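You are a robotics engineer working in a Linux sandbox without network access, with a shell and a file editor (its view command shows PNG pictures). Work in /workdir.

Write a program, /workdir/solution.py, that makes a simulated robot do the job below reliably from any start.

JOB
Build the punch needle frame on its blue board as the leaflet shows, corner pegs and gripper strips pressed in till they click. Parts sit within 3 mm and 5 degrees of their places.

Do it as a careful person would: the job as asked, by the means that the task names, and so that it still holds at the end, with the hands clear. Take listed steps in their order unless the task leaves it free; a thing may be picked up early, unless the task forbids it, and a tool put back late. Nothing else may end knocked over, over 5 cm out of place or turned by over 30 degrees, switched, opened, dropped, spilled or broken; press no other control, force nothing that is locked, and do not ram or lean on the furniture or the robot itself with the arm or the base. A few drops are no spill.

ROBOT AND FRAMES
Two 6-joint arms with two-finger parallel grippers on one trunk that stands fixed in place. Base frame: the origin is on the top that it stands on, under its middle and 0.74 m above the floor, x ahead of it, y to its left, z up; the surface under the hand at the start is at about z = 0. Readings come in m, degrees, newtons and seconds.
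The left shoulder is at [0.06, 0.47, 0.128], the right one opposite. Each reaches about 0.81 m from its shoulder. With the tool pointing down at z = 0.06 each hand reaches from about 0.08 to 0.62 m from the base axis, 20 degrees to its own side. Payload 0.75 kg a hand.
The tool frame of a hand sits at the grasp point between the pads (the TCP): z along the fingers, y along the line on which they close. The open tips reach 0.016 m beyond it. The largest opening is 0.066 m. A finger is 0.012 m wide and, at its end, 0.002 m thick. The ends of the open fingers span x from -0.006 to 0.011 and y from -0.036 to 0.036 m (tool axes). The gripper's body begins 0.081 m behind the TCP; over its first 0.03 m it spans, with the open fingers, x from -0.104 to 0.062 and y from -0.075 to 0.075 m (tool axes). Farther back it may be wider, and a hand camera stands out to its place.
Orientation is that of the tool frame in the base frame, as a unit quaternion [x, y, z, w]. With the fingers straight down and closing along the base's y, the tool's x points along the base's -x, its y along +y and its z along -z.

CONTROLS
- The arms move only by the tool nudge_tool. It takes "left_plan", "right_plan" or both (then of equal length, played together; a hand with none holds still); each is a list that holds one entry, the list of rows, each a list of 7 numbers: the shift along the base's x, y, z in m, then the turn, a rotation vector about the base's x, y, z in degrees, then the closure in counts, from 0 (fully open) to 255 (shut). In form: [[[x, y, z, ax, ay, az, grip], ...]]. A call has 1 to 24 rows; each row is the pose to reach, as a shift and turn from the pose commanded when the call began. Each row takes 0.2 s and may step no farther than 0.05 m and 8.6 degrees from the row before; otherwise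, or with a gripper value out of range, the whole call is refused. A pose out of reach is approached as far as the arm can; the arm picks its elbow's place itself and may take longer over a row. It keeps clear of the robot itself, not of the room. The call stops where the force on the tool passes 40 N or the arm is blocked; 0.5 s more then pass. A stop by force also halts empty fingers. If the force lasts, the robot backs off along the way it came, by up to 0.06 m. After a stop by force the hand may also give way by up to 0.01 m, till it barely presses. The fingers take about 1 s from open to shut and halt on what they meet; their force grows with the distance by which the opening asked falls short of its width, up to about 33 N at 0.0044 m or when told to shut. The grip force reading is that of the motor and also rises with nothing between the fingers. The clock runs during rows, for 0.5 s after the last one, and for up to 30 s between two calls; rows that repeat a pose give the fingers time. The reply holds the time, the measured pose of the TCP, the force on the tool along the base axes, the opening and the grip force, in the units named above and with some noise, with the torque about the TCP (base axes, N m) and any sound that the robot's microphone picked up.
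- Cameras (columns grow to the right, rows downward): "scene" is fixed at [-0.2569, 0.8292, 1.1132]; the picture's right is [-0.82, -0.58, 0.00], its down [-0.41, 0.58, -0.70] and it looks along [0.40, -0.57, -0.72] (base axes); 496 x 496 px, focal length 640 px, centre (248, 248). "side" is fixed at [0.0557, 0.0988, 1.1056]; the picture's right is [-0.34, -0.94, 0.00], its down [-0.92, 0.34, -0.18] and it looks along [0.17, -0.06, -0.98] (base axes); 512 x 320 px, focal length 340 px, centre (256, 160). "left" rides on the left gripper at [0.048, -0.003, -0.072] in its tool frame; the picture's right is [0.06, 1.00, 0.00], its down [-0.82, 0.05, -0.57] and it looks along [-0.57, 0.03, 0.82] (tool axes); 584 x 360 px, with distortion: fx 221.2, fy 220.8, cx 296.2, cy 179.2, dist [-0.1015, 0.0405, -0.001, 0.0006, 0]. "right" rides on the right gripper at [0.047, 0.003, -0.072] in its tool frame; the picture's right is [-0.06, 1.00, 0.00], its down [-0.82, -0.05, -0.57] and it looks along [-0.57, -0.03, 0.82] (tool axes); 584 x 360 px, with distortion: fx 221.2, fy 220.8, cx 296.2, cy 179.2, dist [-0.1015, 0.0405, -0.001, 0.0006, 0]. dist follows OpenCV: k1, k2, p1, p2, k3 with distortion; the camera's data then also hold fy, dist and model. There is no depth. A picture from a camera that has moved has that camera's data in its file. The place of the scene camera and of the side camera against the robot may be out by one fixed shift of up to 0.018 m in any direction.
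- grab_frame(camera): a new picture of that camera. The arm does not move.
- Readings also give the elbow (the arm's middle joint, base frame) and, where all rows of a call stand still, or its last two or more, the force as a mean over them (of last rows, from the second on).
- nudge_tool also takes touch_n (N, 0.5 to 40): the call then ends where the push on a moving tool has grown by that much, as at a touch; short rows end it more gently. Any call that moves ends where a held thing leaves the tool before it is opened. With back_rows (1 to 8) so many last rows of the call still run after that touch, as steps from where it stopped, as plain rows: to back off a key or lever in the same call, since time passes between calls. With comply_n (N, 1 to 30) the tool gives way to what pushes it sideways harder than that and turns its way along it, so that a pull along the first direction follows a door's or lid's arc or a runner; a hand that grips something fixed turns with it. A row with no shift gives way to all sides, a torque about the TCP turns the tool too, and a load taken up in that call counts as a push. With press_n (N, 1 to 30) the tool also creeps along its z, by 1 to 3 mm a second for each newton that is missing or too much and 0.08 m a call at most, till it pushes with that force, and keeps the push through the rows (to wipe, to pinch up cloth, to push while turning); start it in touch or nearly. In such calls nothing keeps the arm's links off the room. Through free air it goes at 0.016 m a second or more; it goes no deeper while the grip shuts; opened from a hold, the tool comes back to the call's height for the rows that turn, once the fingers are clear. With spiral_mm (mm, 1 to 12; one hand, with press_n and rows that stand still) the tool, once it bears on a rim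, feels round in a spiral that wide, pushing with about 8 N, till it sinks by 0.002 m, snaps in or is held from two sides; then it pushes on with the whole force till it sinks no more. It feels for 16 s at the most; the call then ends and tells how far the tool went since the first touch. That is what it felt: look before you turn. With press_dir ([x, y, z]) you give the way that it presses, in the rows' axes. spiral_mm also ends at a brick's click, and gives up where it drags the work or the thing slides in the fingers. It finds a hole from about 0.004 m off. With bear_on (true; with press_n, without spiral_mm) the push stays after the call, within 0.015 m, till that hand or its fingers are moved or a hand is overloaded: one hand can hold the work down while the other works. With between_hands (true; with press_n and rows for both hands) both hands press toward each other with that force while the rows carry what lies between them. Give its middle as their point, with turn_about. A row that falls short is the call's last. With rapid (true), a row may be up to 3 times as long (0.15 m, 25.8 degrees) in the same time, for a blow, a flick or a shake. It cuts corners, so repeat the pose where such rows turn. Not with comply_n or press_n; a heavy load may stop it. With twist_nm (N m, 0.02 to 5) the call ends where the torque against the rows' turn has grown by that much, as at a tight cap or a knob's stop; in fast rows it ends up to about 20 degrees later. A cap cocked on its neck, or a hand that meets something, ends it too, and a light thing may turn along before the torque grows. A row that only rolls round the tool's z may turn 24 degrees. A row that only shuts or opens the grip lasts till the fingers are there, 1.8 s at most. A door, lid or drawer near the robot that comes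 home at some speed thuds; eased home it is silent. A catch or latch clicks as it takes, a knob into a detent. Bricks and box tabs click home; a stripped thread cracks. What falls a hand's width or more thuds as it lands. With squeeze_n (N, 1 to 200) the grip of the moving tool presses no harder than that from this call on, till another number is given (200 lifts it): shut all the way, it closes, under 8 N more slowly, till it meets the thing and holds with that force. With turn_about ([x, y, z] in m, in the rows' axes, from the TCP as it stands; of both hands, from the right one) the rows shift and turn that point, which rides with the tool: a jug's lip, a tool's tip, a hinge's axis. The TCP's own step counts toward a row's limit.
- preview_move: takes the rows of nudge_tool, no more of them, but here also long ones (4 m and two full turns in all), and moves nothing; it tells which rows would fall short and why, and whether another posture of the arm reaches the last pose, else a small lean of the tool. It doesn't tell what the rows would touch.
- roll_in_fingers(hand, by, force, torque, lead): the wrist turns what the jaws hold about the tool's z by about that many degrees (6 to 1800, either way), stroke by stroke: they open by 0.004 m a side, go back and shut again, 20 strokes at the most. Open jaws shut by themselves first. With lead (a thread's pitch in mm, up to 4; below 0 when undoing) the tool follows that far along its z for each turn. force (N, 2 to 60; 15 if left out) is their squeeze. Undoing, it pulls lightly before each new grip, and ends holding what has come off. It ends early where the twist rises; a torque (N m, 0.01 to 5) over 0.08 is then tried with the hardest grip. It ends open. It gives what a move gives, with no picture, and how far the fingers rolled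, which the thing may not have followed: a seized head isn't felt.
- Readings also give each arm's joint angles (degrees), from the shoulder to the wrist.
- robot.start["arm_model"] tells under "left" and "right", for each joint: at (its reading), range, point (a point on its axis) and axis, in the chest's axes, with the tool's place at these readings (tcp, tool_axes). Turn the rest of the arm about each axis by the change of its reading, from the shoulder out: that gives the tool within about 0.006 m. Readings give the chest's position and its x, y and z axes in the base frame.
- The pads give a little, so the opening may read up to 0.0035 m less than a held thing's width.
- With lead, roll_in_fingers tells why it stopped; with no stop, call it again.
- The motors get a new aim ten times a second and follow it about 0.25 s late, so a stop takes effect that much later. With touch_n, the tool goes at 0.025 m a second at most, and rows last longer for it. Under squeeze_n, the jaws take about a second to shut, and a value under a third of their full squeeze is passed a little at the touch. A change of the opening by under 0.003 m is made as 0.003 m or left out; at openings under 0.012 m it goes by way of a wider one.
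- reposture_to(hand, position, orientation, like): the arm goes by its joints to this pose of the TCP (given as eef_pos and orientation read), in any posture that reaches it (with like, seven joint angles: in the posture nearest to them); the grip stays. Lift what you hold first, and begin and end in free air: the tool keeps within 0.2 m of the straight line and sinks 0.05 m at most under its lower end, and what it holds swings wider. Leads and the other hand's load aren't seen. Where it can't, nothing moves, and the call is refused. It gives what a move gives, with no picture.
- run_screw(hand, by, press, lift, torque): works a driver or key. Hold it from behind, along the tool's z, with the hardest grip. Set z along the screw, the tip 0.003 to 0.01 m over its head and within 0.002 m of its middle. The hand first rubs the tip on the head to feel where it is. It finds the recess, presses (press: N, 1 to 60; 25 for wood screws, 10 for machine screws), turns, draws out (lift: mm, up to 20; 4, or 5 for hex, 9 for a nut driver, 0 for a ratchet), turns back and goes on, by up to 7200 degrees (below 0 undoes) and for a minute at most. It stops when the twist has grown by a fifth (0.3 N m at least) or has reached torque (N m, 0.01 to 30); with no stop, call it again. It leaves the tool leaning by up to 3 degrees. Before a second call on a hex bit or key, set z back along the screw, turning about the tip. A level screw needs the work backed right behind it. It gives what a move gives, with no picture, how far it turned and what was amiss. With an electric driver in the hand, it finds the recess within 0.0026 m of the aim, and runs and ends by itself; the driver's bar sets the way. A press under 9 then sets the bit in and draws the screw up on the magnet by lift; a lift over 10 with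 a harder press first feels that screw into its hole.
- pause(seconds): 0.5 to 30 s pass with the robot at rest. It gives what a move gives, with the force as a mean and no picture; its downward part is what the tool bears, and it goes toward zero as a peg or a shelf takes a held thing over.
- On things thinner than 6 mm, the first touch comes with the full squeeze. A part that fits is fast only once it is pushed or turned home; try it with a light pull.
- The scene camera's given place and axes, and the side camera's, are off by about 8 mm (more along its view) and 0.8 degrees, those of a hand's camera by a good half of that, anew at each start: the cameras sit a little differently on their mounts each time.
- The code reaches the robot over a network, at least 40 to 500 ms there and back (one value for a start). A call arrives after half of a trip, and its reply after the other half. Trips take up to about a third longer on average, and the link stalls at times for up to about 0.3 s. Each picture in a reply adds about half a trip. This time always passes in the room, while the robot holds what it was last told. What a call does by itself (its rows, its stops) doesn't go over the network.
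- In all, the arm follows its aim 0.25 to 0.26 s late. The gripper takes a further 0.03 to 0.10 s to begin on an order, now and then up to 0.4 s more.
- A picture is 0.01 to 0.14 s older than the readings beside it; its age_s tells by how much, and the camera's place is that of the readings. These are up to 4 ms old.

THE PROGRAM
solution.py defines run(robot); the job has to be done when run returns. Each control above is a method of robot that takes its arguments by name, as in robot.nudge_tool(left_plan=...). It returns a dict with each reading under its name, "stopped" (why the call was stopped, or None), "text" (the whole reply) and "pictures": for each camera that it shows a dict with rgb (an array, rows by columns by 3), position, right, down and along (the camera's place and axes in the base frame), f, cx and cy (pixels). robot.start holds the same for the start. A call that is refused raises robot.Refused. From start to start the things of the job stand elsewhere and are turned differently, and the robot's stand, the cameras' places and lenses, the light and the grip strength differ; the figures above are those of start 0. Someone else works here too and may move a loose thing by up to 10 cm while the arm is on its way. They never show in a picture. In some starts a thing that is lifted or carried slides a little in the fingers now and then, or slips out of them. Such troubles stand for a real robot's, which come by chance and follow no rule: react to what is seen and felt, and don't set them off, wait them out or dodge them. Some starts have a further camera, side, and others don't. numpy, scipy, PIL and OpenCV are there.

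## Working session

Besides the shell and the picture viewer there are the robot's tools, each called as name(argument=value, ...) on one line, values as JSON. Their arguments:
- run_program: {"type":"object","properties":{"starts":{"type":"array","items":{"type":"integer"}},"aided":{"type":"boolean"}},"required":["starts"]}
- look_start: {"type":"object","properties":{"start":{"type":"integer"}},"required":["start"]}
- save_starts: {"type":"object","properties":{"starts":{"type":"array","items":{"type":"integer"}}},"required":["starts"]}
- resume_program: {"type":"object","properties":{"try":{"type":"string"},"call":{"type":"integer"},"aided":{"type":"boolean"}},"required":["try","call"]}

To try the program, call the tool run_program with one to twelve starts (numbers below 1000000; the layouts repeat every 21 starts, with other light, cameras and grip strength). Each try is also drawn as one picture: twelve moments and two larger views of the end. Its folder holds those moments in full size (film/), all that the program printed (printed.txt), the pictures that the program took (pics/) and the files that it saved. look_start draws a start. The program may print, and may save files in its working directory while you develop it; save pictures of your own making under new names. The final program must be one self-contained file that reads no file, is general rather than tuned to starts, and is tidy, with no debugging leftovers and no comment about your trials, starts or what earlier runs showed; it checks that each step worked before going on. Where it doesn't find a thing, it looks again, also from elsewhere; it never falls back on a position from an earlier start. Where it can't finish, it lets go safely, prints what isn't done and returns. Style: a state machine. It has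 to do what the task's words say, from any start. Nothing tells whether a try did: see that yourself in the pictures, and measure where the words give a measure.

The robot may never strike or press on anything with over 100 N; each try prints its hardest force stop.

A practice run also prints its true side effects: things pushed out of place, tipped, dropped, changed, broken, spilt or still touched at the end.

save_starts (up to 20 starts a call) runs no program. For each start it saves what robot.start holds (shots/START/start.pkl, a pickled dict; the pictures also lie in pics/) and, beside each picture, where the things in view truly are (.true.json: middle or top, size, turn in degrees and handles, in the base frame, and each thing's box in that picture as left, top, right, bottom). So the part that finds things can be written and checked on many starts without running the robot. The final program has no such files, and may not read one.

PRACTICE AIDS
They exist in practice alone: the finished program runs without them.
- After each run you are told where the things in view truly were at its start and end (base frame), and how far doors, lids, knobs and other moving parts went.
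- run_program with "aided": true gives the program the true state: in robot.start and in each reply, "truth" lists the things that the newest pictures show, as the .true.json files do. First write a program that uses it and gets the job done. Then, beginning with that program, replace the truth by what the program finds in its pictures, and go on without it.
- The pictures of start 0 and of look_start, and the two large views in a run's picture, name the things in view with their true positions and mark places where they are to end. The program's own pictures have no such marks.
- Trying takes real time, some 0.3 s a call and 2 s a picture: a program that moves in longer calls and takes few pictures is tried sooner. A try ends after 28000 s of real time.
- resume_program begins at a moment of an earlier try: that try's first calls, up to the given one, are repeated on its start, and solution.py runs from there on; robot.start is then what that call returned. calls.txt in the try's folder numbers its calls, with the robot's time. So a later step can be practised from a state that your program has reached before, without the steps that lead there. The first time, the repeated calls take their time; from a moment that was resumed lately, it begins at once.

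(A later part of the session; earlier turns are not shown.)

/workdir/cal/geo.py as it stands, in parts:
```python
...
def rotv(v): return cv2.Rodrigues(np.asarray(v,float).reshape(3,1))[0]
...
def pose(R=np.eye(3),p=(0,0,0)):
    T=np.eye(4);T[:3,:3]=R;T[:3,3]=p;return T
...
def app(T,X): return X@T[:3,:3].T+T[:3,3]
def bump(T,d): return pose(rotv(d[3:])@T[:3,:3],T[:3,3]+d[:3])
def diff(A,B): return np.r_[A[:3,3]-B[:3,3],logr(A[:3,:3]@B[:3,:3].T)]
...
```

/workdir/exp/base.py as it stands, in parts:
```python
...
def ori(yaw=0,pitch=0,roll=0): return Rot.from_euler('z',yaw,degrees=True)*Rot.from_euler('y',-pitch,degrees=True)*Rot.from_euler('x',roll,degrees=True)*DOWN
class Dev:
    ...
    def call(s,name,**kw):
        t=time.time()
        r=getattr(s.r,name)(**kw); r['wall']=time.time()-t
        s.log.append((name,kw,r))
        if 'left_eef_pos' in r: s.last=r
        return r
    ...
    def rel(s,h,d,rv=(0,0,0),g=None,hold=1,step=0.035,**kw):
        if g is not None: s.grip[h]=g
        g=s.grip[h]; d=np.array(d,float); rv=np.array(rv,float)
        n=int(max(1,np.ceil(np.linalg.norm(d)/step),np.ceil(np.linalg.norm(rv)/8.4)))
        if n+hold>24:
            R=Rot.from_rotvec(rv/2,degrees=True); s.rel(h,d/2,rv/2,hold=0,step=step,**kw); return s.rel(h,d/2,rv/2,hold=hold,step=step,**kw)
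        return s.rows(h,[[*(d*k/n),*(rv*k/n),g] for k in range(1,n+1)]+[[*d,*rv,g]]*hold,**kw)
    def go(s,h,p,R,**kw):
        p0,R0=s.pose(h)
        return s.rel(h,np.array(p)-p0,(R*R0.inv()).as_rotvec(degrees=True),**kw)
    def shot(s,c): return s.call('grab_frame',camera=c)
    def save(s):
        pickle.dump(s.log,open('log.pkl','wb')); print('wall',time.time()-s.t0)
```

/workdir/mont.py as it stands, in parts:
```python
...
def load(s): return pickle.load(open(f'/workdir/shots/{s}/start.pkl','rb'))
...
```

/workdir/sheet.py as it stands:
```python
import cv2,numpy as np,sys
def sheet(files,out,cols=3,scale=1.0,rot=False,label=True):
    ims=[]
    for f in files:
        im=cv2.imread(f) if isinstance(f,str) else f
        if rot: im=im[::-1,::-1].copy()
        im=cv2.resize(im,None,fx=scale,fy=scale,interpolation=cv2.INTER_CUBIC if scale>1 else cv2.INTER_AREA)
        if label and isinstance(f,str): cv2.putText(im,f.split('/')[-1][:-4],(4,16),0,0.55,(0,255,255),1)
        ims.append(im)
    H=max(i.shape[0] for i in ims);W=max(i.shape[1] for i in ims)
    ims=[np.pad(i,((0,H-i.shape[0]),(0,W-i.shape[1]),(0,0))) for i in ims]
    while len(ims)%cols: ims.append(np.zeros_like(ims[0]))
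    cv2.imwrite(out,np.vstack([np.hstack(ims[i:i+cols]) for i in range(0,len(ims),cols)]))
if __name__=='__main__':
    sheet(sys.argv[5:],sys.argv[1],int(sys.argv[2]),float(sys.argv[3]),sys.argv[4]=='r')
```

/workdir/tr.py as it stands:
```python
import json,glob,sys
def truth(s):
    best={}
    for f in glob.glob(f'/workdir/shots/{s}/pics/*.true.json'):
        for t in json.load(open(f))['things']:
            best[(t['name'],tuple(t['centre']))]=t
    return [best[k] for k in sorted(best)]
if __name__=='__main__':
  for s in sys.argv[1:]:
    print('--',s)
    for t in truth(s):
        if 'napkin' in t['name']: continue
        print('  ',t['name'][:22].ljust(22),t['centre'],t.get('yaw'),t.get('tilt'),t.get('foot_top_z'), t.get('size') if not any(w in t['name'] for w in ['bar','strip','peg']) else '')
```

```bash
cd /workdir/cal; cat > kin.py <<'E'
from geo import *
class Kin:
    def __init__(s,m,chest=(0,0,.128)):
        k=[0,1,3,4,5,6];s.q0=np.radians(np.array(m['at'])[k]);s.pt=np.array(m['point'])[k]+chest;ax=np.array(m['axis'])[k];s.ax=ax/np.linalg.norm(ax,axis=1)[:,None]
        u,_,v=np.linalg.svd(np.array(m['tool_axes']).T);s.T0=pose(u@v,np.array(m['tcp'])+chest);s.rng=np.radians(np.array(m['range'])[k])
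    def fk(s,q):
        T=np.eye(4);P=[];A=[]
        for p,a,d in zip(s.pt,s.ax,q-s.q0):
            P.append(app(T,p));A.append(T[:3,:3]@a);R=rotv(a*d);T=T@pose(R,p-R@p)
        T=T@s.T0;P=np.array(P);A=np.array(A)
        return T,np.vstack([np.cross(A,T[:3,3]-P).T,A.T]),P,A
    def ik(s,T,q):
        for _ in range(20):
            F,J,_,_=s.fk(q);q=q+np.linalg.solve(J,diff(T,F))
        return q
E
cat > k1.py <<'E'
from kin import *
import sys
np.set_printoptions(suppress=True,linewidth=200,precision=2)
P,W,g=pickle.load(open('bundle.pkl','rb'))
for r,run in enumerate(('005_start0','005_start21')):
  L=pickle.load(open(f'/workdir/runs/{run}/log.pkl','rb'))
  for h in('left','right'):
    K=Kin(L[0][2]['arm_model'][h]);S=[p for p in P if p['hand']==h and p['run']==r and p['n']>240]
    rows=[]
    for p in S:
        qr=np.radians(np.array(p['read'][h+'_joint angles'])[[0,1,3,4,5,6]]);q=K.ik(p['T0'],qr);qt=K.ik(p['T'],q)
        if r==0: print(p['i'],np.degrees(q).round(0),np.degrees(q-qr).round(1),np.degrees(qt-q))
        T,J,Pt,A=K.fk(q)
        ms=[(1,(Pt[1]+Pt[2])/2,.8),(2,(Pt[2]+Pt[3])/2,.5),(3,Pt[4],.4),(5,T[:3,3]-.1*T[:3,2],.6)]
        tau=np.array([sum(m*9.8*np.cross(c-Pt[j],[0,0,-1])@A[j] for k,c,m in ms if k>=j) for j in range(6)])
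        R=T[:3,:3];Z=np.zeros((3,3));lev=np.cross(np.eye(3),T[:3,3]-Pt[0]).T
        rows.append(dict(d=diff(p['T'],p['T0']),off=J,sag=(J*tau)[:,1:5],tool=np.block([[R,Z],[Z,R]]),base=np.block([[np.eye(3),lev],[Z,np.eye(3)]]),gain=J*(q-K.q0),sgn=(J*np.sign(tau))[:,1:5]))
    w=np.array([1/.0005]*3+[1/.002]*3)
    for terms in(['off'],['off','sag'],['off','sag','tool'],['off','sag','tool','base'],['off','sag','tool','base','gain'],['off','sag','tool','base','sgn']):
        pr=dict(off=[.05]*6,sag=[.02]*4,tool=[.001]*3+[.004]*3,base=[.003]*3+[.01]*3,gain=[.02]*6,sgn=[.01]*4)
        A=np.vstack([np.hstack([x[t] for t in terms])*w[:,None] for x in rows]);b=np.concatenate([x['d']*w for x in rows]);s=np.concatenate([pr[t] for t in terms])
        x=np.linalg.solve(A.T@A+np.diag(s**-2.),A.T@b);res=((b-A@x).reshape(-1,6)/w)
        print(r,h,terms[-1],'rms',res[:,:3].std(0)*1e3,np.degrees(res[:,3:].std(0)),x*1e3)
E
python3 k1.py
```

```text
3 [ 38.  15.  71.  21. 117.  44.] [-0.1  0.1 -0.1 -0.   0.1 -0.1] [ 0.89 -1.07  1.59 -0.62 -2.94 -1.17]
5 [ 30.  -4.  95.  17. 115.  34.] [-0.2  0.1 -0.  -0.   0.  -0.2] [ 1.12 -1.03  1.18 -0.46 -2.59 -0.8 ]
7 [ 55.  31.  51.  26. 113.  62.] [-0.2  0.1  0.1 -0.   0.  -0.1] [ 1.04 -0.99  1.72 -0.86 -3.31 -1.28]
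9 [52. 25. 72.  0. 85. 52.] [-0.2 -0.1  0.1 -0.  -0.1 -0.1] [ 1.06 -0.86  1.47 -0.95 -2.93 -1.  ]
11 [ 29.  -3. 107.   1.  76.  29.] [-0.2  0.2 -0.1  0.1 -0.  -0.1] [ 1.   -1.36  1.56 -0.84 -2.56 -1.14]
13 [ 19.   6. 112.   7.  79.  17.] [-0.1  0.2 -0.1 -0.   0.  -0. ] [ 0.8  -1.26  1.69 -0.66 -2.72 -1.37]
15 [ 32.  17. 107.  18.  88.  26.] [-0.1  0.2 -0.2 -0.   0.1 -0. ] [ 0.96 -0.91  1.54 -0.45 -2.87 -1.33]
17 [ 29.  -3. 127.   0.  58. -61.] [-0.2  0.2 -0.1  0.  -0.  -0.1] [ 1.2  -1.01  1.25 -0.96 -2.23 -0.82]
23 [ 58.  18.  87.  -1.  74. -33.] [-0.1  0.1 -0.2  0.   0.  -0.1] [ 1.07 -0.38  0.71 -0.85 -2.25 -1.02]
27 [  48.   -9.  117.    1.   73. -121.] [-0.2  0.1 -0.1  0.1  0.  -0.1] [ 1.44 -0.78  0.84 -1.06 -2.15 -0.52]
31 [ 55.  12.  83. -13. 103. -37.] [-0.1  0.1 -0.1  0.  -0.  -0.1] [ 1.1  -0.46  0.67 -0.62 -1.96 -0.92]
33 [ 42.  -2. 111.  -0.  73.  73.] [-0.1  0.1 -0.1  0.  -0.  -0.1] [ 1.37 -1.01  1.22 -1.   -2.56 -0.69]
35 [ 19.  -2. 116.  10.  65.  85.] [-0.1  0.1 -0.1  0.   0.1 -0. ] [ 1.   -1.27  1.59 -1.1  -2.76 -1.03]
37 [48.  1. 95.  1. 84. 49.] [-0.1  0.1 -0.1  0.  -0.  -0.1] [ 1.3  -0.96  1.25 -0.98 -2.64 -0.78]
52 [48.  1. 95.  0. 84. 49.] [-0.2  0.1  0.1  0.  -0.1 -0.1] [ 1.38 -0.97  1.2  -1.01 -2.61 -0.72]
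0 left off rms [0.66 0.97 1.02] [0.23 0.17 0.08] [ 18.56 -16.06  22.2  -13.65 -45.55 -18.79]
0 left sag rms [0.56 0.95 0.39] [0.23 0.19 0.08] [ 18.49 -25.42  42.01 -13.7  -43.89 -18.93   1.83  -6.3   -4.27  13.67]
0 left tool rms [0.62 0.92 0.29] [0.18 0.12 0.05] [ 20.27 -23.27  36.93 -16.15 -44.75 -17.07   1.76  -4.5  -10.72   6.51   0.     0.17  -0.88   4.93  -1.42   0.11]
0 left base rms [0.24 0.27 0.16] [0.05 0.05 0.03] [  5.06  -4.08  10.99 -16.99 -40.09 -30.85   0.42  -1.78  -4.35  -2.84   0.24  -0.05  -0.95   3.4   -0.64   0.19  -6.63  -1.55  -0.46   0.56  -1.11  -0.2 ]
0 left gain rms [0.23 0.27 0.15] [0.05 0.05 0.02] [  5.54   2.11   5.54 -17.26 -40.3  -31.06  -0.41  -0.23  -0.62  -2.96   0.27  -0.04  -0.79   3.46  -0.62   0.2   -6.49  -1.65  -0.17   0.39  -0.93  -0.22   0.93   5.89   1.3    1.6    0.73  -0.48]
0 left sgn rms [0.26 0.27 0.17] [0.05 0.04 0.03] [  5.13  -3.9   11.14 -16.7  -39.95 -30.82   0.42  -1.92  -5.18  -3.8    0.23  -0.04  -0.94   3.39  -0.67   0.19  -6.53  -1.53  -0.48   0.58  -1.39  -0.21  -0.16   0.45   0.2    0.31]
55 [ 39.  15.  71.  20. 117.  44.] [-0.   0.2 -0.2  0.   0.   0. ] [ 0.97 -1.04  1.63 -0.74 -2.68  1.21]
57 [ 33.  -7. 100.  18. 113.  36.] [ 0.1  0.1 -0.  -0.  -0.  -0. ] [ 1.12 -1.17  1.19 -0.59 -2.27  1.54]
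59 [ 56.  31.  51.  26. 113.  63.] [-0.1  0.2 -0.4  0.1  0.2 -0. ] [ 1.17 -1.    1.97 -0.99 -3.13  1.1 ]
61 [52. 25. 72.  0. 85. 51.] [-0.   0.2 -0.3  0.   0.1 -0.1] [ 1.15 -0.79  1.46 -1.01 -2.57  1.53]
63 [ 35.  -3. 111.   0.  71.  35.] [ 0.   0.1 -0.1  0.   0.  -0.1] [ 1.06 -1.05  1.22 -0.98 -2.16  1.35]
65 [ 27.  16. 104.  14.  86.  24.] [ 0.   0.2 -0.2  0.1  0.  -0.1] [ 0.74 -0.96  1.59 -0.69 -2.59  0.93]
67 [ 44.  15. 106.   8.  68.  40.] [-0.   0.1 -0.2 -0.   0.  -0. ] [ 1.07 -0.75  1.29 -0.75 -2.46  1.33]
69 [ 38.   5. 116.  -2.  60. 119.] [-0.   0.1 -0.1  0.1  0.1 -0. ] [ 1.09 -0.9   1.3  -1.12 -2.44  1.57]
71 [ 47.   5. 108.   2.  67.  47.] [ 0.1  0.1 -0.2  0.  -0.  -0.1] [ 1.27 -0.69  1.1  -1.08 -2.29  1.66]
73 [ 45.   7. 112.   1.  62. -46.] [-0.   0.2 -0.1  0.1  0.1 -0.1] [ 1.22 -0.8   1.23 -1.14 -2.27  1.65]
75 [ 57.  22.  83. -10.  92. -32.] [-0.   0.2 -0.3  0.   0.2 -0.1] [ 1.16 -0.63  1.27 -0.83 -2.22  1.61]
77 [ 58.  46.  39.  -0.  95. -32.] [-0.1  0.3 -0.7  0.   0.3 -0.1] [ 1.13 -1.51  3.12 -1.18 -3.35  1.4 ]
83 [ 55.  -2. 110.  -0.  74. -35.] [ 0.   0.2 -0.1  0.1  0.  -0.2] [ 1.58 -0.73  1.01 -1.2  -2.09  1.95]
85 [49.  1. 94. -1. 86. 49.] [ 0.   0.1 -0.1 -0.  -0.  -0. ] [ 1.28 -0.82  1.   -0.93 -2.09  1.63]
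100 [49.  1. 93. -1. 86. 49.] [-0.   0.2 -0.2  0.   0.  -0.1] [ 1.34 -0.88  1.14 -1.   -2.19  1.71]
0 right off rms [0.48 0.91 1.33] [0.21 0.1  0.06] [ 19.09 -13.82  21.6  -14.86 -41.06  23.76]
0 right sag rms [0.52 0.94 0.52] [0.18 0.14 0.06] [ 19.18 -25.76  30.84 -15.26 -40.34  24.     2.06  -2.77  -8.95   9.19]
0 right tool rms [0.44 0.92 0.51] [0.16 0.13 0.05] [ 18.81 -26.4   32.02 -16.6  -37.36  23.73   2.09  -3.85  -3.69  13.18   0.19   0.49   0.87  -1.79   0.92   0.15]
0 right base rms [0.2  0.19 0.19] [0.03 0.05 0.04] [  7.18   5.35   6.75 -14.8  -35.74  12.54   0.28  -2.21   0.33   1.37   0.19   0.4   -0.22  -1.36   1.7    0.08  -6.54  -0.97   0.01   0.91  -6.07   0.29]
0 right gain rms [0.17 0.15 0.19] [0.03 0.04 0.04] [  6.59   0.72   5.33 -15.38 -34.67  12.48   1.01  -1.93   1.5    0.95   0.25   0.43  -0.15  -1.37   1.73   0.08  -6.58  -0.72  -0.28   0.95  -5.44   0.26   2.4   -2.14   1.09   0.85   0.04   0.3 ]
0 right sgn rms [0.19 0.19 0.19] [0.03 0.05 0.03] [  7.18   5.23   6.49 -14.87 -35.72  12.57   0.29  -2.2   -0.48   1.48   0.19   0.41  -0.21  -1.38   1.7    0.08  -6.53  -0.94   0.01   1.08  -6.17   0.29   0.21   0.26   0.13  -0.03]
1 left off rms [0.8 0.8 0.8] [0.18 0.25 0.06] [ 16.73 -13.24  17.95 -14.7  -44.13 -18.54]
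1 left sag rms [0.73 0.74 0.37] [0.19 0.26 0.06] [ 16.64 -19.98  34.45 -14.6  -42.79 -18.72   1.32  -5.26  -0.79  10.84]
1 left tool rms [0.7  0.73 0.24] [0.18 0.14 0.05] [ 17.31 -16.32  31.18 -15.52 -44.61 -18.15   1.23  -3.88 -13.15  -0.45   0.26   0.13  -1.45   3.03  -4.6    0.11]
1 left base rms [0.38 0.27 0.17] [0.08 0.1  0.04] [  4.1   -1.72  11.52 -15.55 -39.75 -30.23   0.12  -2.32  -8.2   -8.76   0.46  -0.04  -1.75   1.7   -3.91   0.19  -5.5   -1.34  -0.99   1.53  -0.97  -0.16]
1 left gain rms [0.37 0.25 0.17] [0.08 0.1  0.03] [  4.21   9.68   6.4  -15.88 -40.44 -30.7   -1.54  -0.53  -0.6   -7.75   0.49  -0.03  -1.59   1.77  -3.94   0.19  -5.45  -1.5   -0.49   1.27  -0.83  -0.17   0.86   9.66   0.83   3.6    1.34  -0.56]
1 left sgn rms [0.39 0.27 0.18] [0.08 0.1  0.04] [  4.16  -1.58  11.58 -15.31 -39.73 -30.18   0.14  -2.41  -9.5   -8.88   0.46  -0.03  -1.74   1.69  -3.91   0.19  -5.4   -1.37  -1.     1.35  -1.32  -0.17  -0.06   0.46   0.34   0.08]
1 right off rms [0.54 0.9  1.28] [0.22 0.1  0.08] [ 19.23  -9.68  16.65 -13.93 -40.07  23.52]
1 right sag rms [0.55 0.91 0.45] [0.2  0.14 0.08] [ 19.29 -20.28  33.67 -14.13 -38.71  23.64   1.83  -5.22  -4.64  13.36]
1 right tool rms [0.51 0.9  0.45] [0.19 0.13 0.07] [ 18.92 -20.13  29.74 -15.28 -37.29  23.21   1.8   -4.77   3.01  13.62   0.42   0.42   0.77  -1.39   1.78   0.15]
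1 right base rms [0.22 0.17 0.17] [0.04 0.03 0.05] [  6.68   7.21   9.44 -13.04 -35.73  11.49   0.22  -3.09   5.15   2.09   0.06   0.25   0.02  -1.24   1.3    0.08  -5.77   0.02   0.25   0.87  -7.34   0.27]
1 right gain rms [0.16 0.15 0.13] [0.04 0.03 0.05] [  6.28   4.92   5.38 -13.5  -34.36  11.56   0.61  -2.35   1.65   4.02   0.13   0.37   0.16  -1.38   1.42   0.08  -5.86   0.07   0.09   0.84  -6.88   0.25   1.49   0.1    2.34  -1.95   1.89   0.35]
1 right sgn rms [0.22 0.15 0.17] [0.04 0.03 0.04] [  6.75   7.07   9.55 -13.03 -35.21  11.58   0.25  -3.17   3.13   1.49   0.04   0.28   0.05  -1.31   1.2    0.08  -5.61   0.06   0.19   1.31  -7.93   0.27   0.28   0.38   0.31   0.41]
```

```bash
cd /workdir/cal; cat > k2.py <<'E'
from kin import *
import sys
np.set_printoptions(suppress=True,linewidth=200,precision=2)
def rd(r,h): return pose(Rot.from_quat(r[h+'_orientation']).as_matrix(),r[h+'_eef_pos'])
for run in('005_start0','005_start21'):
  L=pickle.load(open(f'/workdir/runs/{run}/log.pkl','rb'))
  for h in('left','right'):
    K=Kin(L[0][2]['arm_model'][h]);cmd=rd(L[0][2],h);q=K.q0.copy();qc=q.copy();D=[]
    for n,kw,r in L[1:]:
        if h+'_plan' in kw:
            row=np.array(kw[h+'_plan'][0][-1]);cmd=bump(cmd,np.r_[row[:3],np.radians(row[3:6])])
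            qr=np.radians(np.array(r[h+'_joint angles'])[[0,1,3,4,5,6]]);q1=K.ik(rd(r,h),qr);qc1=K.ik(cmd,qr)
            D.append(np.degrees(np.r_[qc1-qc,q1-qc1,q1-q,q1]));q=q1;qc=qc1
    D=np.array(D);print(run,h)
    for j in range(6):
        s=''
        for sg in(1,-1):
            m=D[:,j]*sg>1.5;s+=f' big{sg:+d}: {D[m,6+j].mean():.2f} sd {D[m,6+j].std():.2f}'
            m=(D[:,12+j]*sg>.05)&(abs(D[:,j])<.6)&(D[:,j]*sg>.02)
            if m.sum()>2: s+=f' small: {D[m,6+j].mean():.2f} sd {D[m,6+j].std():.2f} |'
        print(j,s)
    if run=='005_start0' and h=='left':
        for d in D[:18]:print(d[:6].round(0),d[6:12])
        for d in D[-24:]:print(d[:6],d[6:12])
E
python3 k2.py
```

```text
005_start0 left
0  big+1: -0.53 sd 0.63 small: -0.85 sd 0.04 | big-1: -0.29 sd 0.31 small: -0.48 sd 0.05 |
1  big+1: -0.97 sd 0.70 small: -0.43 sd 0.17 | big-1: 0.46 sd 0.44 small: 0.64 sd 0.36 |
2  big+1: -0.70 sd 0.71 small: -0.84 sd 0.07 | big-1: 0.03 sd 0.74 small: -0.13 sd 0.13 |
3  big+1: 0.30 sd 0.76 big-1: 0.77 sd 0.53
4  big+1: 0.89 sd 0.68 small: 1.68 sd 0.09 | big-1: 1.88 sd 1.26 small: 2.10 sd 0.09 |
5  big+1: -0.56 sd 0.63 small: -1.29 sd 0.14 | big-1: -0.37 sd 0.86 small: -0.93 sd 0.06 |
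[-23. -15.  32.  20.   5. -18.] [-0.29  0.35  0.3   0.11 -0.28  0.23]
[ -8. -20.  25.  -4.  -2. -11.] [-0.35  0.48 -1.14  0.63  0.93  0.79]
[ 25.  37. -46.  10.  -1.  29.] [-0.33 -1.41  1.38  0.05 -0.71  0.18]
[ -3.  -8.  22. -26. -29. -10.] [0.18 1.24 0.03 0.39 0.16 0.  ]
[-22. -28.  35.   0. -10. -22.] [-0.53  0.24 -0.42  0.83  0.83 -0.87]
[-10.  11.   5.   6.   3. -12.] [-0.66 -1.69 -0.08  0.74  0.74 -0.38]
[13. 11. -7. 11.  9.  8.] [-0.72 -1.75  0.83  0.39  0.56 -0.4 ]
[ -2. -22.  22. -18. -32. -86.] [-0.61  0.51 -1.36  1.06  3.46 -1.12]
[ 21.  20. -20. -20.  24.  28.] [-0.72 -0.9  -0.09  1.31  1.33 -1.49]
[ 10. -21.  24.   3. -12.  -9.] [-1.35  0.22 -1.43  1.49  2.79 -2.23]
[ -2.  23. -44.  16.   6.   9.] [-0.39 -0.1  -0.71  1.34  1.78 -1.25]
[ -7.  30. -40.  -9.  28.   2.] [-0.38 -0.04 -0.41  1.49  1.22 -0.75]
[ -3. -58.  71.  12. -31. -93.] [ 0.02  1.28 -1.68 -0.14  2.83  0.26]
[  9.  -8.  24. -13. -28. -13.] [ 0.77  0.33 -1.61 -0.21  3.96  0.72]
[ -2.  30. -60.  -2.  60.  99.] [-0.34 -0.18 -0.91  1.08  1.77 -0.99]
[-13. -14.  27.  14. -29. 109.] [ 0.1  -0.24  0.1  -0.2   0.7  -0.11]
[-23.   2.   5.  12.  -9.  11.] [ 0.19 -2.02 -0.11 -1.1   0.99  0.35]
[ 29.   2. -21. -11.  20. -35.] [-0.31 -1.12  0.43  0.42  0.04  0.23]
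[ 0.   -0.06 -0.11  0.    0.17 -0.  ] [-0.56  0.16 -0.61  1.45  1.66 -0.96]
[ 0.   -0.06 -0.11  0.    0.17 -0.  ] [-0.57  0.26 -0.55  1.48  1.62 -0.98]
[ 0.   -0.06 -0.11  0.    0.17 -0.  ] [-0.58  0.3  -0.49  1.5   1.62 -0.99]
[ 0.   -0.06 -0.11  0.    0.17 -0.  ] [-0.55  0.37 -0.39  1.41  1.59 -0.93]
[ 0.   -0.06 -0.11  0.    0.17 -0.  ] [-0.58  0.38 -0.21  1.45  1.61 -0.97]
[ 0.   -0.06 -0.11  0.    0.17 -0.  ] [-0.59  0.46 -0.16  1.5   1.72 -0.99]
[ 0.   -0.06 -0.11  0.    0.17 -0.  ] [-0.64  0.47 -0.26  1.5   1.81 -1.03]
[ 0.   -0.06 -0.11  0.    0.17 -0.  ] [-0.63  0.56 -0.24  1.5   1.71 -1.02]
[-0.    0.06  0.11 -0.   -0.17  0.  ] [-0.63  0.44 -0.31  1.47  1.78 -1.01]
[-0.    0.06  0.11 -0.   -0.17  0.  ] [-0.63  0.41 -0.46  1.47  1.96 -1.02]
[-0.    0.06  0.11 -0.   -0.17  0.  ] [-0.63  0.35 -0.57  1.48  2.13 -1.02]
[-0.    0.06  0.11 -0.   -0.17  0.  ] [-0.63  0.29 -0.68  1.45  2.19 -1.01]
[-0.    0.06  0.11 -0.   -0.17  0.  ] [-0.61  0.22 -0.76  1.43  2.22 -0.99]
[-0.    0.06  0.11 -0.   -0.17  0.  ] [-0.64  0.13 -0.76  1.5   2.06 -1.04]
[-0.    0.06  0.11 -0.   -0.17  0.  ] [-0.64  0.1  -0.91  1.48  2.14 -1.04]
[-0.    0.06  0.11 -0.   -0.17  0.  ] [-0.63 -0.04 -0.76  1.48  2.12 -1.04]
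[-0.    0.06  0.11 -0.   -0.17  0.  ] [-0.63 -0.04 -0.8   1.48  2.16 -1.03]
[-0.    0.06  0.11 -0.   -0.17  0.  ] [-0.62 -0.07 -0.92  1.45  2.2  -1.02]
[-0.    0.06  0.1  -0.   -0.17  0.  ] [-0.62 -0.14 -0.73  1.46  2.08 -1.03]
[-0.    0.06  0.1  -0.   -0.17  0.  ] [-0.61 -0.19 -0.79  1.43  2.08 -1.01]
[ 0.   -0.06 -0.1   0.    0.17 -0.  ] [-0.62 -0.1  -0.65  1.46  1.96 -1.03]
[ 0.   -0.06 -0.1   0.    0.17 -0.  ] [-0.62 -0.04 -0.51  1.46  1.77 -1.03]
[ 0.   -0.06 -0.11  0.    0.17 -0.  ] [-0.63  0.03 -0.45  1.48  1.74 -1.04]
[ 0.   -0.06 -0.11  0.    0.17 -0.  ] [-0.58  0.07 -0.31  1.36  1.58 -0.96]
005_start0 right
0  big+1: -0.22 sd 0.26 big-1: -0.04 sd 0.27
1  big+1: -0.75 sd 0.41 big-1: 0.96 sd 0.44
2  big+1: -0.44 sd 0.63 big-1: 0.60 sd 0.57
3  big+1: 0.20 sd 0.41 big-1: 0.51 sd 0.83
4  big+1: 0.06 sd 0.51 big-1: 0.91 sd 0.88
5  big+1: -0.34 sd 0.81 big-1: 0.06 sd 0.38
005_start21 left
0  big+1: -0.50 sd 0.45 small: -0.78 sd 0.04 | big-1: -0.14 sd 0.34 small: -0.48 sd 0.04 |
1  big+1: -1.06 sd 0.52 small: -0.43 sd 0.37 | big-1: 0.62 sd 0.49 small: 0.49 sd 0.39 |
2  big+1: -0.89 sd 0.66 small: -0.52 sd 0.10 | big-1: 0.23 sd 0.40 small: 0.13 sd 0.15 |
3  big+1: 0.13 sd 0.78 big-1: 0.72 sd 0.43
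4  big+1: 0.66 sd 0.41 small: 1.16 sd 0.14 | big-1: 1.79 sd 1.27 small: 1.33 sd 0.47 |
5  big+1: -0.35 sd 0.85 small: -1.28 sd 0.06 | big-1: -0.15 sd 0.68 small: -0.89 sd 0.07 |
005_start21 right
0  big+1: -0.25 sd 0.29 big-1: 0.08 sd 0.40
1  big+1: -0.76 sd 0.36 big-1: 0.98 sd 0.38
2  big+1: -0.66 sd 0.59 big-1: 0.28 sd 0.35
3  big+1: 0.24 sd 0.49 big-1: 0.45 sd 0.95
4  big+1: 0.28 sd 0.46 big-1: 1.12 sd 0.96
5  big+1: -0.23 sd 0.98 big-1: 0.11 sd 0.57
```

```bash
cd /workdir; df -h . | tail -1
cat > exp/e3.py <<'E'
import cv2
def rotv(v): return cv2.Rodrigues(np.asarray(v,float).reshape(3,1))[0]
def run(robot):
    sys.path.insert(0,'/workdir/cal')
    from kin import Kin,pose,diff,bump
    D=Dev(robot);out=open('out.txt','w')
    np.set_printoptions(suppress=True,linewidth=200,precision=2)
    K={h:Kin(robot.start['arm_model'][h]) for h in('left','right')}
    def T(h): p,R=D.pose(h);return pose(R.as_matrix(),p)
    def Q(h): return K[h].ik(T(h),np.radians(np.array(D.last[h+'_joint angles'])[[0,1,3,4,5,6]]))
    try:
        D.go('right',[0.3,-0.35,0.22],ori())
        D.go('left',[0.3,0.15,0.15],ori(-45));D.call('pause',seconds=1)
        for k in range(3):
            for sg in(1,-1):
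                D.rel('left',np.array([-.05,.15,-.03])*sg,np.array([0,0,-60])*sg,hold=0);q0=Q('left');s=''
                for _ in range(3):
                    D.call('pause',seconds=.5);s+=str(np.degrees(Q('left')-q0))
                print('big',np.degrees(Q('left')),s,file=out)
        D.shot('left');D.call('pause',seconds=.5)
        for j in range(6):
            q0=Q('left');J=K['left'].fk(q0)[1];seq=[];c=0
            st=.25 if j in(1,2) else .15
            for sg in [3,3]+[1]*3+[-1]*9+[1]*8+[-5]:
                d=J[:,j]*np.radians(st*sg);c+=st*sg
                D.rel('left',d[:3],np.degrees(d[3:]),hold=1);dq=np.degrees(Q('left')-q0);seq.append(c-dq[j])
            print('joint',j,np.array(seq),'others',dq,file=out)
        D.go('left',[0.3,0.12,0.16],ori(-90))
        # handover posture
        def tool(z,x,p):
            z=np.array(z,float);z/=np.linalg.norm(z);x=np.array(x,float);x-=z*(x@z);x/=np.linalg.norm(x);return Rot.from_matrix(np.array([x,np.cross(z,x),z]).T)
        c=np.array([.25,0,.13]);s=np.sqrt(.5)
        zl=np.array([0,-s,-s]);zr=np.array([0,s,-s])
        D.go('left',c-zl*.08,tool(zl,[0,1,-1],0),g=150);D.go('left',c-zl*.08,tool(zl,[0,1,-1],0))
        print('left',D.last['left_joint angles'],D.last['left_eef_pos'],file=out)
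        D.go('right',[0.28,-.15,.18],ori(-90));D.go('right',c-zr*.01,tool(zr,[0,1,1],0),g=220);D.go('right',c-zr*.01,tool(zr,[0,1,1],0))
        print('right',D.last['right_joint angles'],D.last['right_eef_pos'],file=out)
        for cam in('left','right','scene','side'):D.shot(cam)
        r=D.call('preview_move',left_plan=[[[*map(float,zl*k*.01),0,0,0,150] for k in range(1,10)]]);print(r['text'],file=out)
        for k in range(5):
            r=D.rel('left',zl*.01);print(r['stopped'],[l for l in r['text'].split('\n') if 'reach' in l or 'near' in l or 'short' in l],r['left_eef_pos'],r['left_ft_force'],file=out)
        for cam in('left','right','scene','side'):D.shot(cam)
        D.rel('left',-zl*.12);D.shot('left');D.shot('right')
        D.go('left',[0.3,0.2,0.2],ori(-90));D.go('right',[0.3,-0.02,0.2],ori(-90));D.shot('scene');D.shot('side')
        D.go('right',[0.3,-0.1,0.1],ori(0),g=0);D.go('left',[0.3,0.1,0.15],ori(-90,55));D.shot('left')
    finally: D.save()
E
cat exp/base.py exp/e3.py > solution.py
```

```text
/dev/vda        252G  1.7G   80G   3% /
```

run_program(starts=[1])

```text
start 1: the program ran to its end; ended at 253 s after 197 calls; force stops 0; side effects: none; picture: runs/006_start1/film.png
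truly, at the start (base frame, m): long frame bar middle [0.232, 0.395, 0.02], turned -90.0 degrees; short frame bar middle [0.313, 0.392, 0.02], turned 85.0 degrees; short frame bar middle [0.382, 0.385, 0.02], turned -90.0 degrees; long gripper strip middle [0.217, -0.14, 0.015], turned -90.0 degrees; long gripper strip middle [0.275, -0.14, 0.015], turned -90.0 degrees; short gripper strip middle [0.15, -0.02, 0.007], turned -100.0 degrees; short gripper strip middle [0.391, -0.14, 0.015], turned -90.0 degrees; corner peg middle [0.181, -0.136, 0.017], turned 127.0 degrees; corner peg middle [0.165, -0.181, 0.011], turned 143.0 degrees; corner peg middle [0.45, -0.25, 0.017], turned 87.0 degrees; corner peg middle [0.416, -0.308, 0.017], turned 69.0 degrees; long frame bar middle [0.327, 0.031, 0.02], turned 178.0 degrees; frame kit board middle [0.317, 0.105, 0.016], turned -90.0 degrees; frame leaflet middle [0.61, 0.107, 0.133], turned -98.0 degrees; cream napkin middle [0.327, -0.442, 0.022], its own corners [[0.408, -0.372, 0.001], [0.369, -0.493, 0.001], [0.342, -0.557, 0.001], [0.297, -0.387, 0.045]], 24% lying open
truly, at the end (base frame, m): long frame bar middle [0.232, 0.395, 0.02], turned -90.0 degrees; short frame bar middle [0.313, 0.392, 0.02], turned 85.0 degrees; short frame bar middle [0.382, 0.385, 0.02], turned -90.0 degrees; long gripper strip middle [0.217, -0.14, 0.015], turned -90.0 degrees; long gripper strip middle [0.275, -0.14, 0.015], turned -90.0 degrees; short gripper strip middle [0.15, -0.02, 0.007], turned -100.0 degrees; short gripper strip middle [0.391, -0.14, 0.015], turned -90.0 degrees; corner peg middle [0.181, -0.136, 0.017], turned 127.0 degrees; corner peg middle [0.165, -0.181, 0.011], turned 143.0 degrees; corner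 peg middle [0.45, -0.25, 0.017], turned 87.0 degrees; corner peg middle [0.416, -0.308, 0.017], turned 69.0 degrees; long frame bar middle [0.327, 0.031, 0.02], turned 178.0 degrees; frame kit board middle [0.317, 0.105, 0.016], turned -90.0 degrees; frame leaflet middle [0.61, 0.107, 0.133], turned -98.0 degrees; cream napkin middle [0.327, -0.442, 0.022], its own corners [[0.408, -0.372, 0.001], [0.369, -0.493, 0.001], [0.342, -0.557, 0.001], [0.297, -0.387, 0.045]], 24% lying open
wall 57.37015461921692
```

```bash
cd /workdir; d=$(ls -d runs/* | tail -1); cat $d/out.txt | cut -c1-330; ls $d/pics | grep png | tr '\n' ' '
```

```text
big [ 41.08 -14.5  126.24   1.29  70.19 -64.38] [-0.09 -0.22  0.26  0.05 -0.27 -0.11][-0.09 -0.24  0.3   0.05 -0.29 -0.11][-0.11 -0.25  0.32  0.05 -0.28 -0.13]
big [52.71  8.15 93.89  0.81 77.56  7.46] [ 0.11  0.23 -0.37 -0.    0.14  0.11][ 0.11  0.16 -0.29  0.04 -0.03  0.1 ][ 0.11  0.19 -0.37  0.04  0.02  0.1 ]
big [ 41.16 -14.45 126.16   1.1   70.53 -64.23] [-0.07 -0.2   0.33 -0.   -0.13 -0.07][-0.05 -0.21  0.36 -0.   -0.15 -0.05][-0.05 -0.23  0.39 -0.   -0.15 -0.06]
big [52.54  8.18 93.89  0.81 77.53  7.29] [ 0.03  0.25 -0.36 -0.    0.11  0.03][ 0.02  0.27 -0.4  -0.    0.13  0.02][ 0.03  0.31 -0.47 -0.    0.16  0.03]
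big [ 40.98 -14.82 126.46   1.11  70.49 -64.42] [-0.12 -0.25  0.19  0.02 -0.05 -0.29][-0.12 -0.27  0.23  0.02 -0.07 -0.29][-0.14 -0.3   0.28  0.02 -0.09 -0.31]
big [52.56  8.53 93.64  0.82 77.42  7.31] [ 0.01  0.1  -0.16 -0.    0.06  0.01][ 0.03  0.12 -0.23 -0.    0.1   0.03][ 0.03  0.16 -0.3  -0.    0.13  0.04]
joint 0 [ 0.2   0.1   0.1   0.1  -0.   -0.16 -0.31 -0.35 -0.49 -0.47 -0.34 -0.37 -0.41 -0.42 -0.26 -0.11 -0.05  0.02 -0.02  0.01 -0.03 -0.   -0.42] others [ 0.87  0.39 -0.27  0.03  0.39  0.25]
joint 1 [ 0.26  0.48  0.65  0.34  0.53  0.2  -0.02 -0.28 -0.51 -0.77 -1.04 -1.23 -1.25 -1.5  -1.22 -0.98 -0.66 -0.42 -0.15  0.11  0.37  0.49 -0.77] others [-0.29  1.52 -0.21  0.    0.28 -0.19]
joint 2 [ 0.51  0.48  0.43  0.46  0.09 -0.14 -0.41 -0.16 -0.35 -0.25 -0.28 -0.4  -0.34 -0.38 -0.05  0.2   0.43  0.4   0.16  0.47  0.19  0.38 -0.08] others [-0.1  -0.22  0.83  0.14 -0.15 -0.03]
joint 3 [ 0.09  0.11  0.32  0.47  0.04 -0.11  0.06 -0.09 -0.24  0.03 -0.12 -0.   -0.09  0.06  0.27  0.36  0.14  0.29  0.44  0.07  0.22  0.37 -0.06] others [ 0.03 -0.22 -0.06  0.51 -0.02 -0.08]
joint 4 [ 0.36  0.3   0.46  0.06  0.18  0.04 -0.11 -0.29 -0.49 -0.65 -0.83 -0.21 -0.34 -0.47 -0.32 -0.18 -0.02  0.13  0.31  0.12  0.27  0.44 -0.32] others [-0.03  0.05 -0.15 -0.01  0.77 -0.01]
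joint 5 [ 0.2   0.4   0.3  -0.25 -0.11 -0.25 -0.43 -0.62 -0.52 -0.67 -0.79 -0.48 -0.62 -0.56 -0.37 -0.21 -0.32 -0.17 -0.01 -0.22 -0.06 -0.16 -0.67] others [ 0.18 -0.01 -0.07 -0.31 -0.26  1.12]
left [55.3, -1.8, 0.0, 111.8, 41.3, 38.1, -61.1] [0.2482, 0.055, 0.1867]
right [59.6, 9.6, 0.0, 108.2, 46.3, 29.6, 115.3] [0.2497, -0.0064, 0.1326]
every row is in reach
None [] [0.248, 0.0521, 0.19] [-0.3, 2.8, 1.1]
None [] [0.2489, 0.0453, 0.1805] [-3.2, 4.4, 0.3]
None [] [0.2485, 0.0387, 0.1736] [-1.6, 5.3, 0.3]
None [] [0.2485, 0.031, 0.166] [-0.9, 5.6, 0.3]
None [] [0.2488, 0.0239, 0.1599] [-2.9, 5.0, 0.5]
000_left.png 000_right.png 000_scene.png 000_side.png 035_left.png 205_left.png 206_right.png 207_scene.png 208_side.png 215_left.png 216_right.png 217_scene.png 218_side.png 220_left.png 221_right.png 224_scene.png 225_side.png 228_left.png 
```

```bash
cd /workdir; ls; ls runs; cat exp/base.py
```

```text
cal
exp
mont.py
pics
runs
sheet.py
shots
solution.py
start0
tr.py
v
002_start1
004_start0
005_start0
005_start21
006_start1
import numpy as np, pickle, os, sys, time
from scipy.spatial.transform import Rotation as Rot
DOWN=Rot.from_quat([0,1,0,0])
def ori(yaw=0,pitch=0,roll=0): return Rot.from_euler('z',yaw,degrees=True)*Rot.from_euler('y',-pitch,degrees=True)*Rot.from_euler('x',roll,degrees=True)*DOWN
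class Dev:
    def __init__(s,robot):
        s.r=robot; s.last=robot.start; s.log=[('start',{},robot.start)]; s.grip={'left':0,'right':0}; s.t0=time.time()
    def pose(s,h): return np.array(s.last[h+'_eef_pos']),Rot.from_quat(s.last[h+'_orientation'])
    def call(s,name,**kw):
        t=time.time()
        r=getattr(s.r,name)(**kw); r['wall']=time.time()-t
        s.log.append((name,kw,r))
        if 'left_eef_pos' in r: s.last=r
        return r
    def rows(s,h,rows,**kw):
        rows=[[float(x) for x in r] for r in rows]
        r=s.call('nudge_tool',**{h+'_plan':[rows]},**kw)
        if r['stopped'] or 'reach' in r['text']: print('NOTE',r['stopped'],[l for l in r['text'].split('\n') if 'reach' in l])
        return r
    def rel(s,h,d,rv=(0,0,0),g=None,hold=1,step=0.035,**kw):
        if g is not None: s.grip[h]=g
        g=s.grip[h]; d=np.array(d,float); rv=np.array(rv,float)
        n=int(max(1,np.ceil(np.linalg.norm(d)/step),np.ceil(np.linalg.norm(rv)/8.4)))
        if n+hold>24:
            R=Rot.from_rotvec(rv/2,degrees=True); s.rel(h,d/2,rv/2,hold=0,step=step,**kw); return s.rel(h,d/2,rv/2,hold=hold,step=step,**kw)
        return s.rows(h,[[*(d*k/n),*(rv*k/n),g] for k in range(1,n+1)]+[[*d,*rv,g]]*hold,**kw)
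    def go(s,h,p,R,**kw):
        p0,R0=s.pose(h)
        return s.rel(h,np.array(p)-p0,(R*R0.inv()).as_rotvec(degrees=True),**kw)
    def shot(s,c): return s.call('grab_frame',camera=c)
    def save(s):
        pickle.dump(s.log,open('log.pkl','wb')); print('wall',time.time()-s.t0)
```

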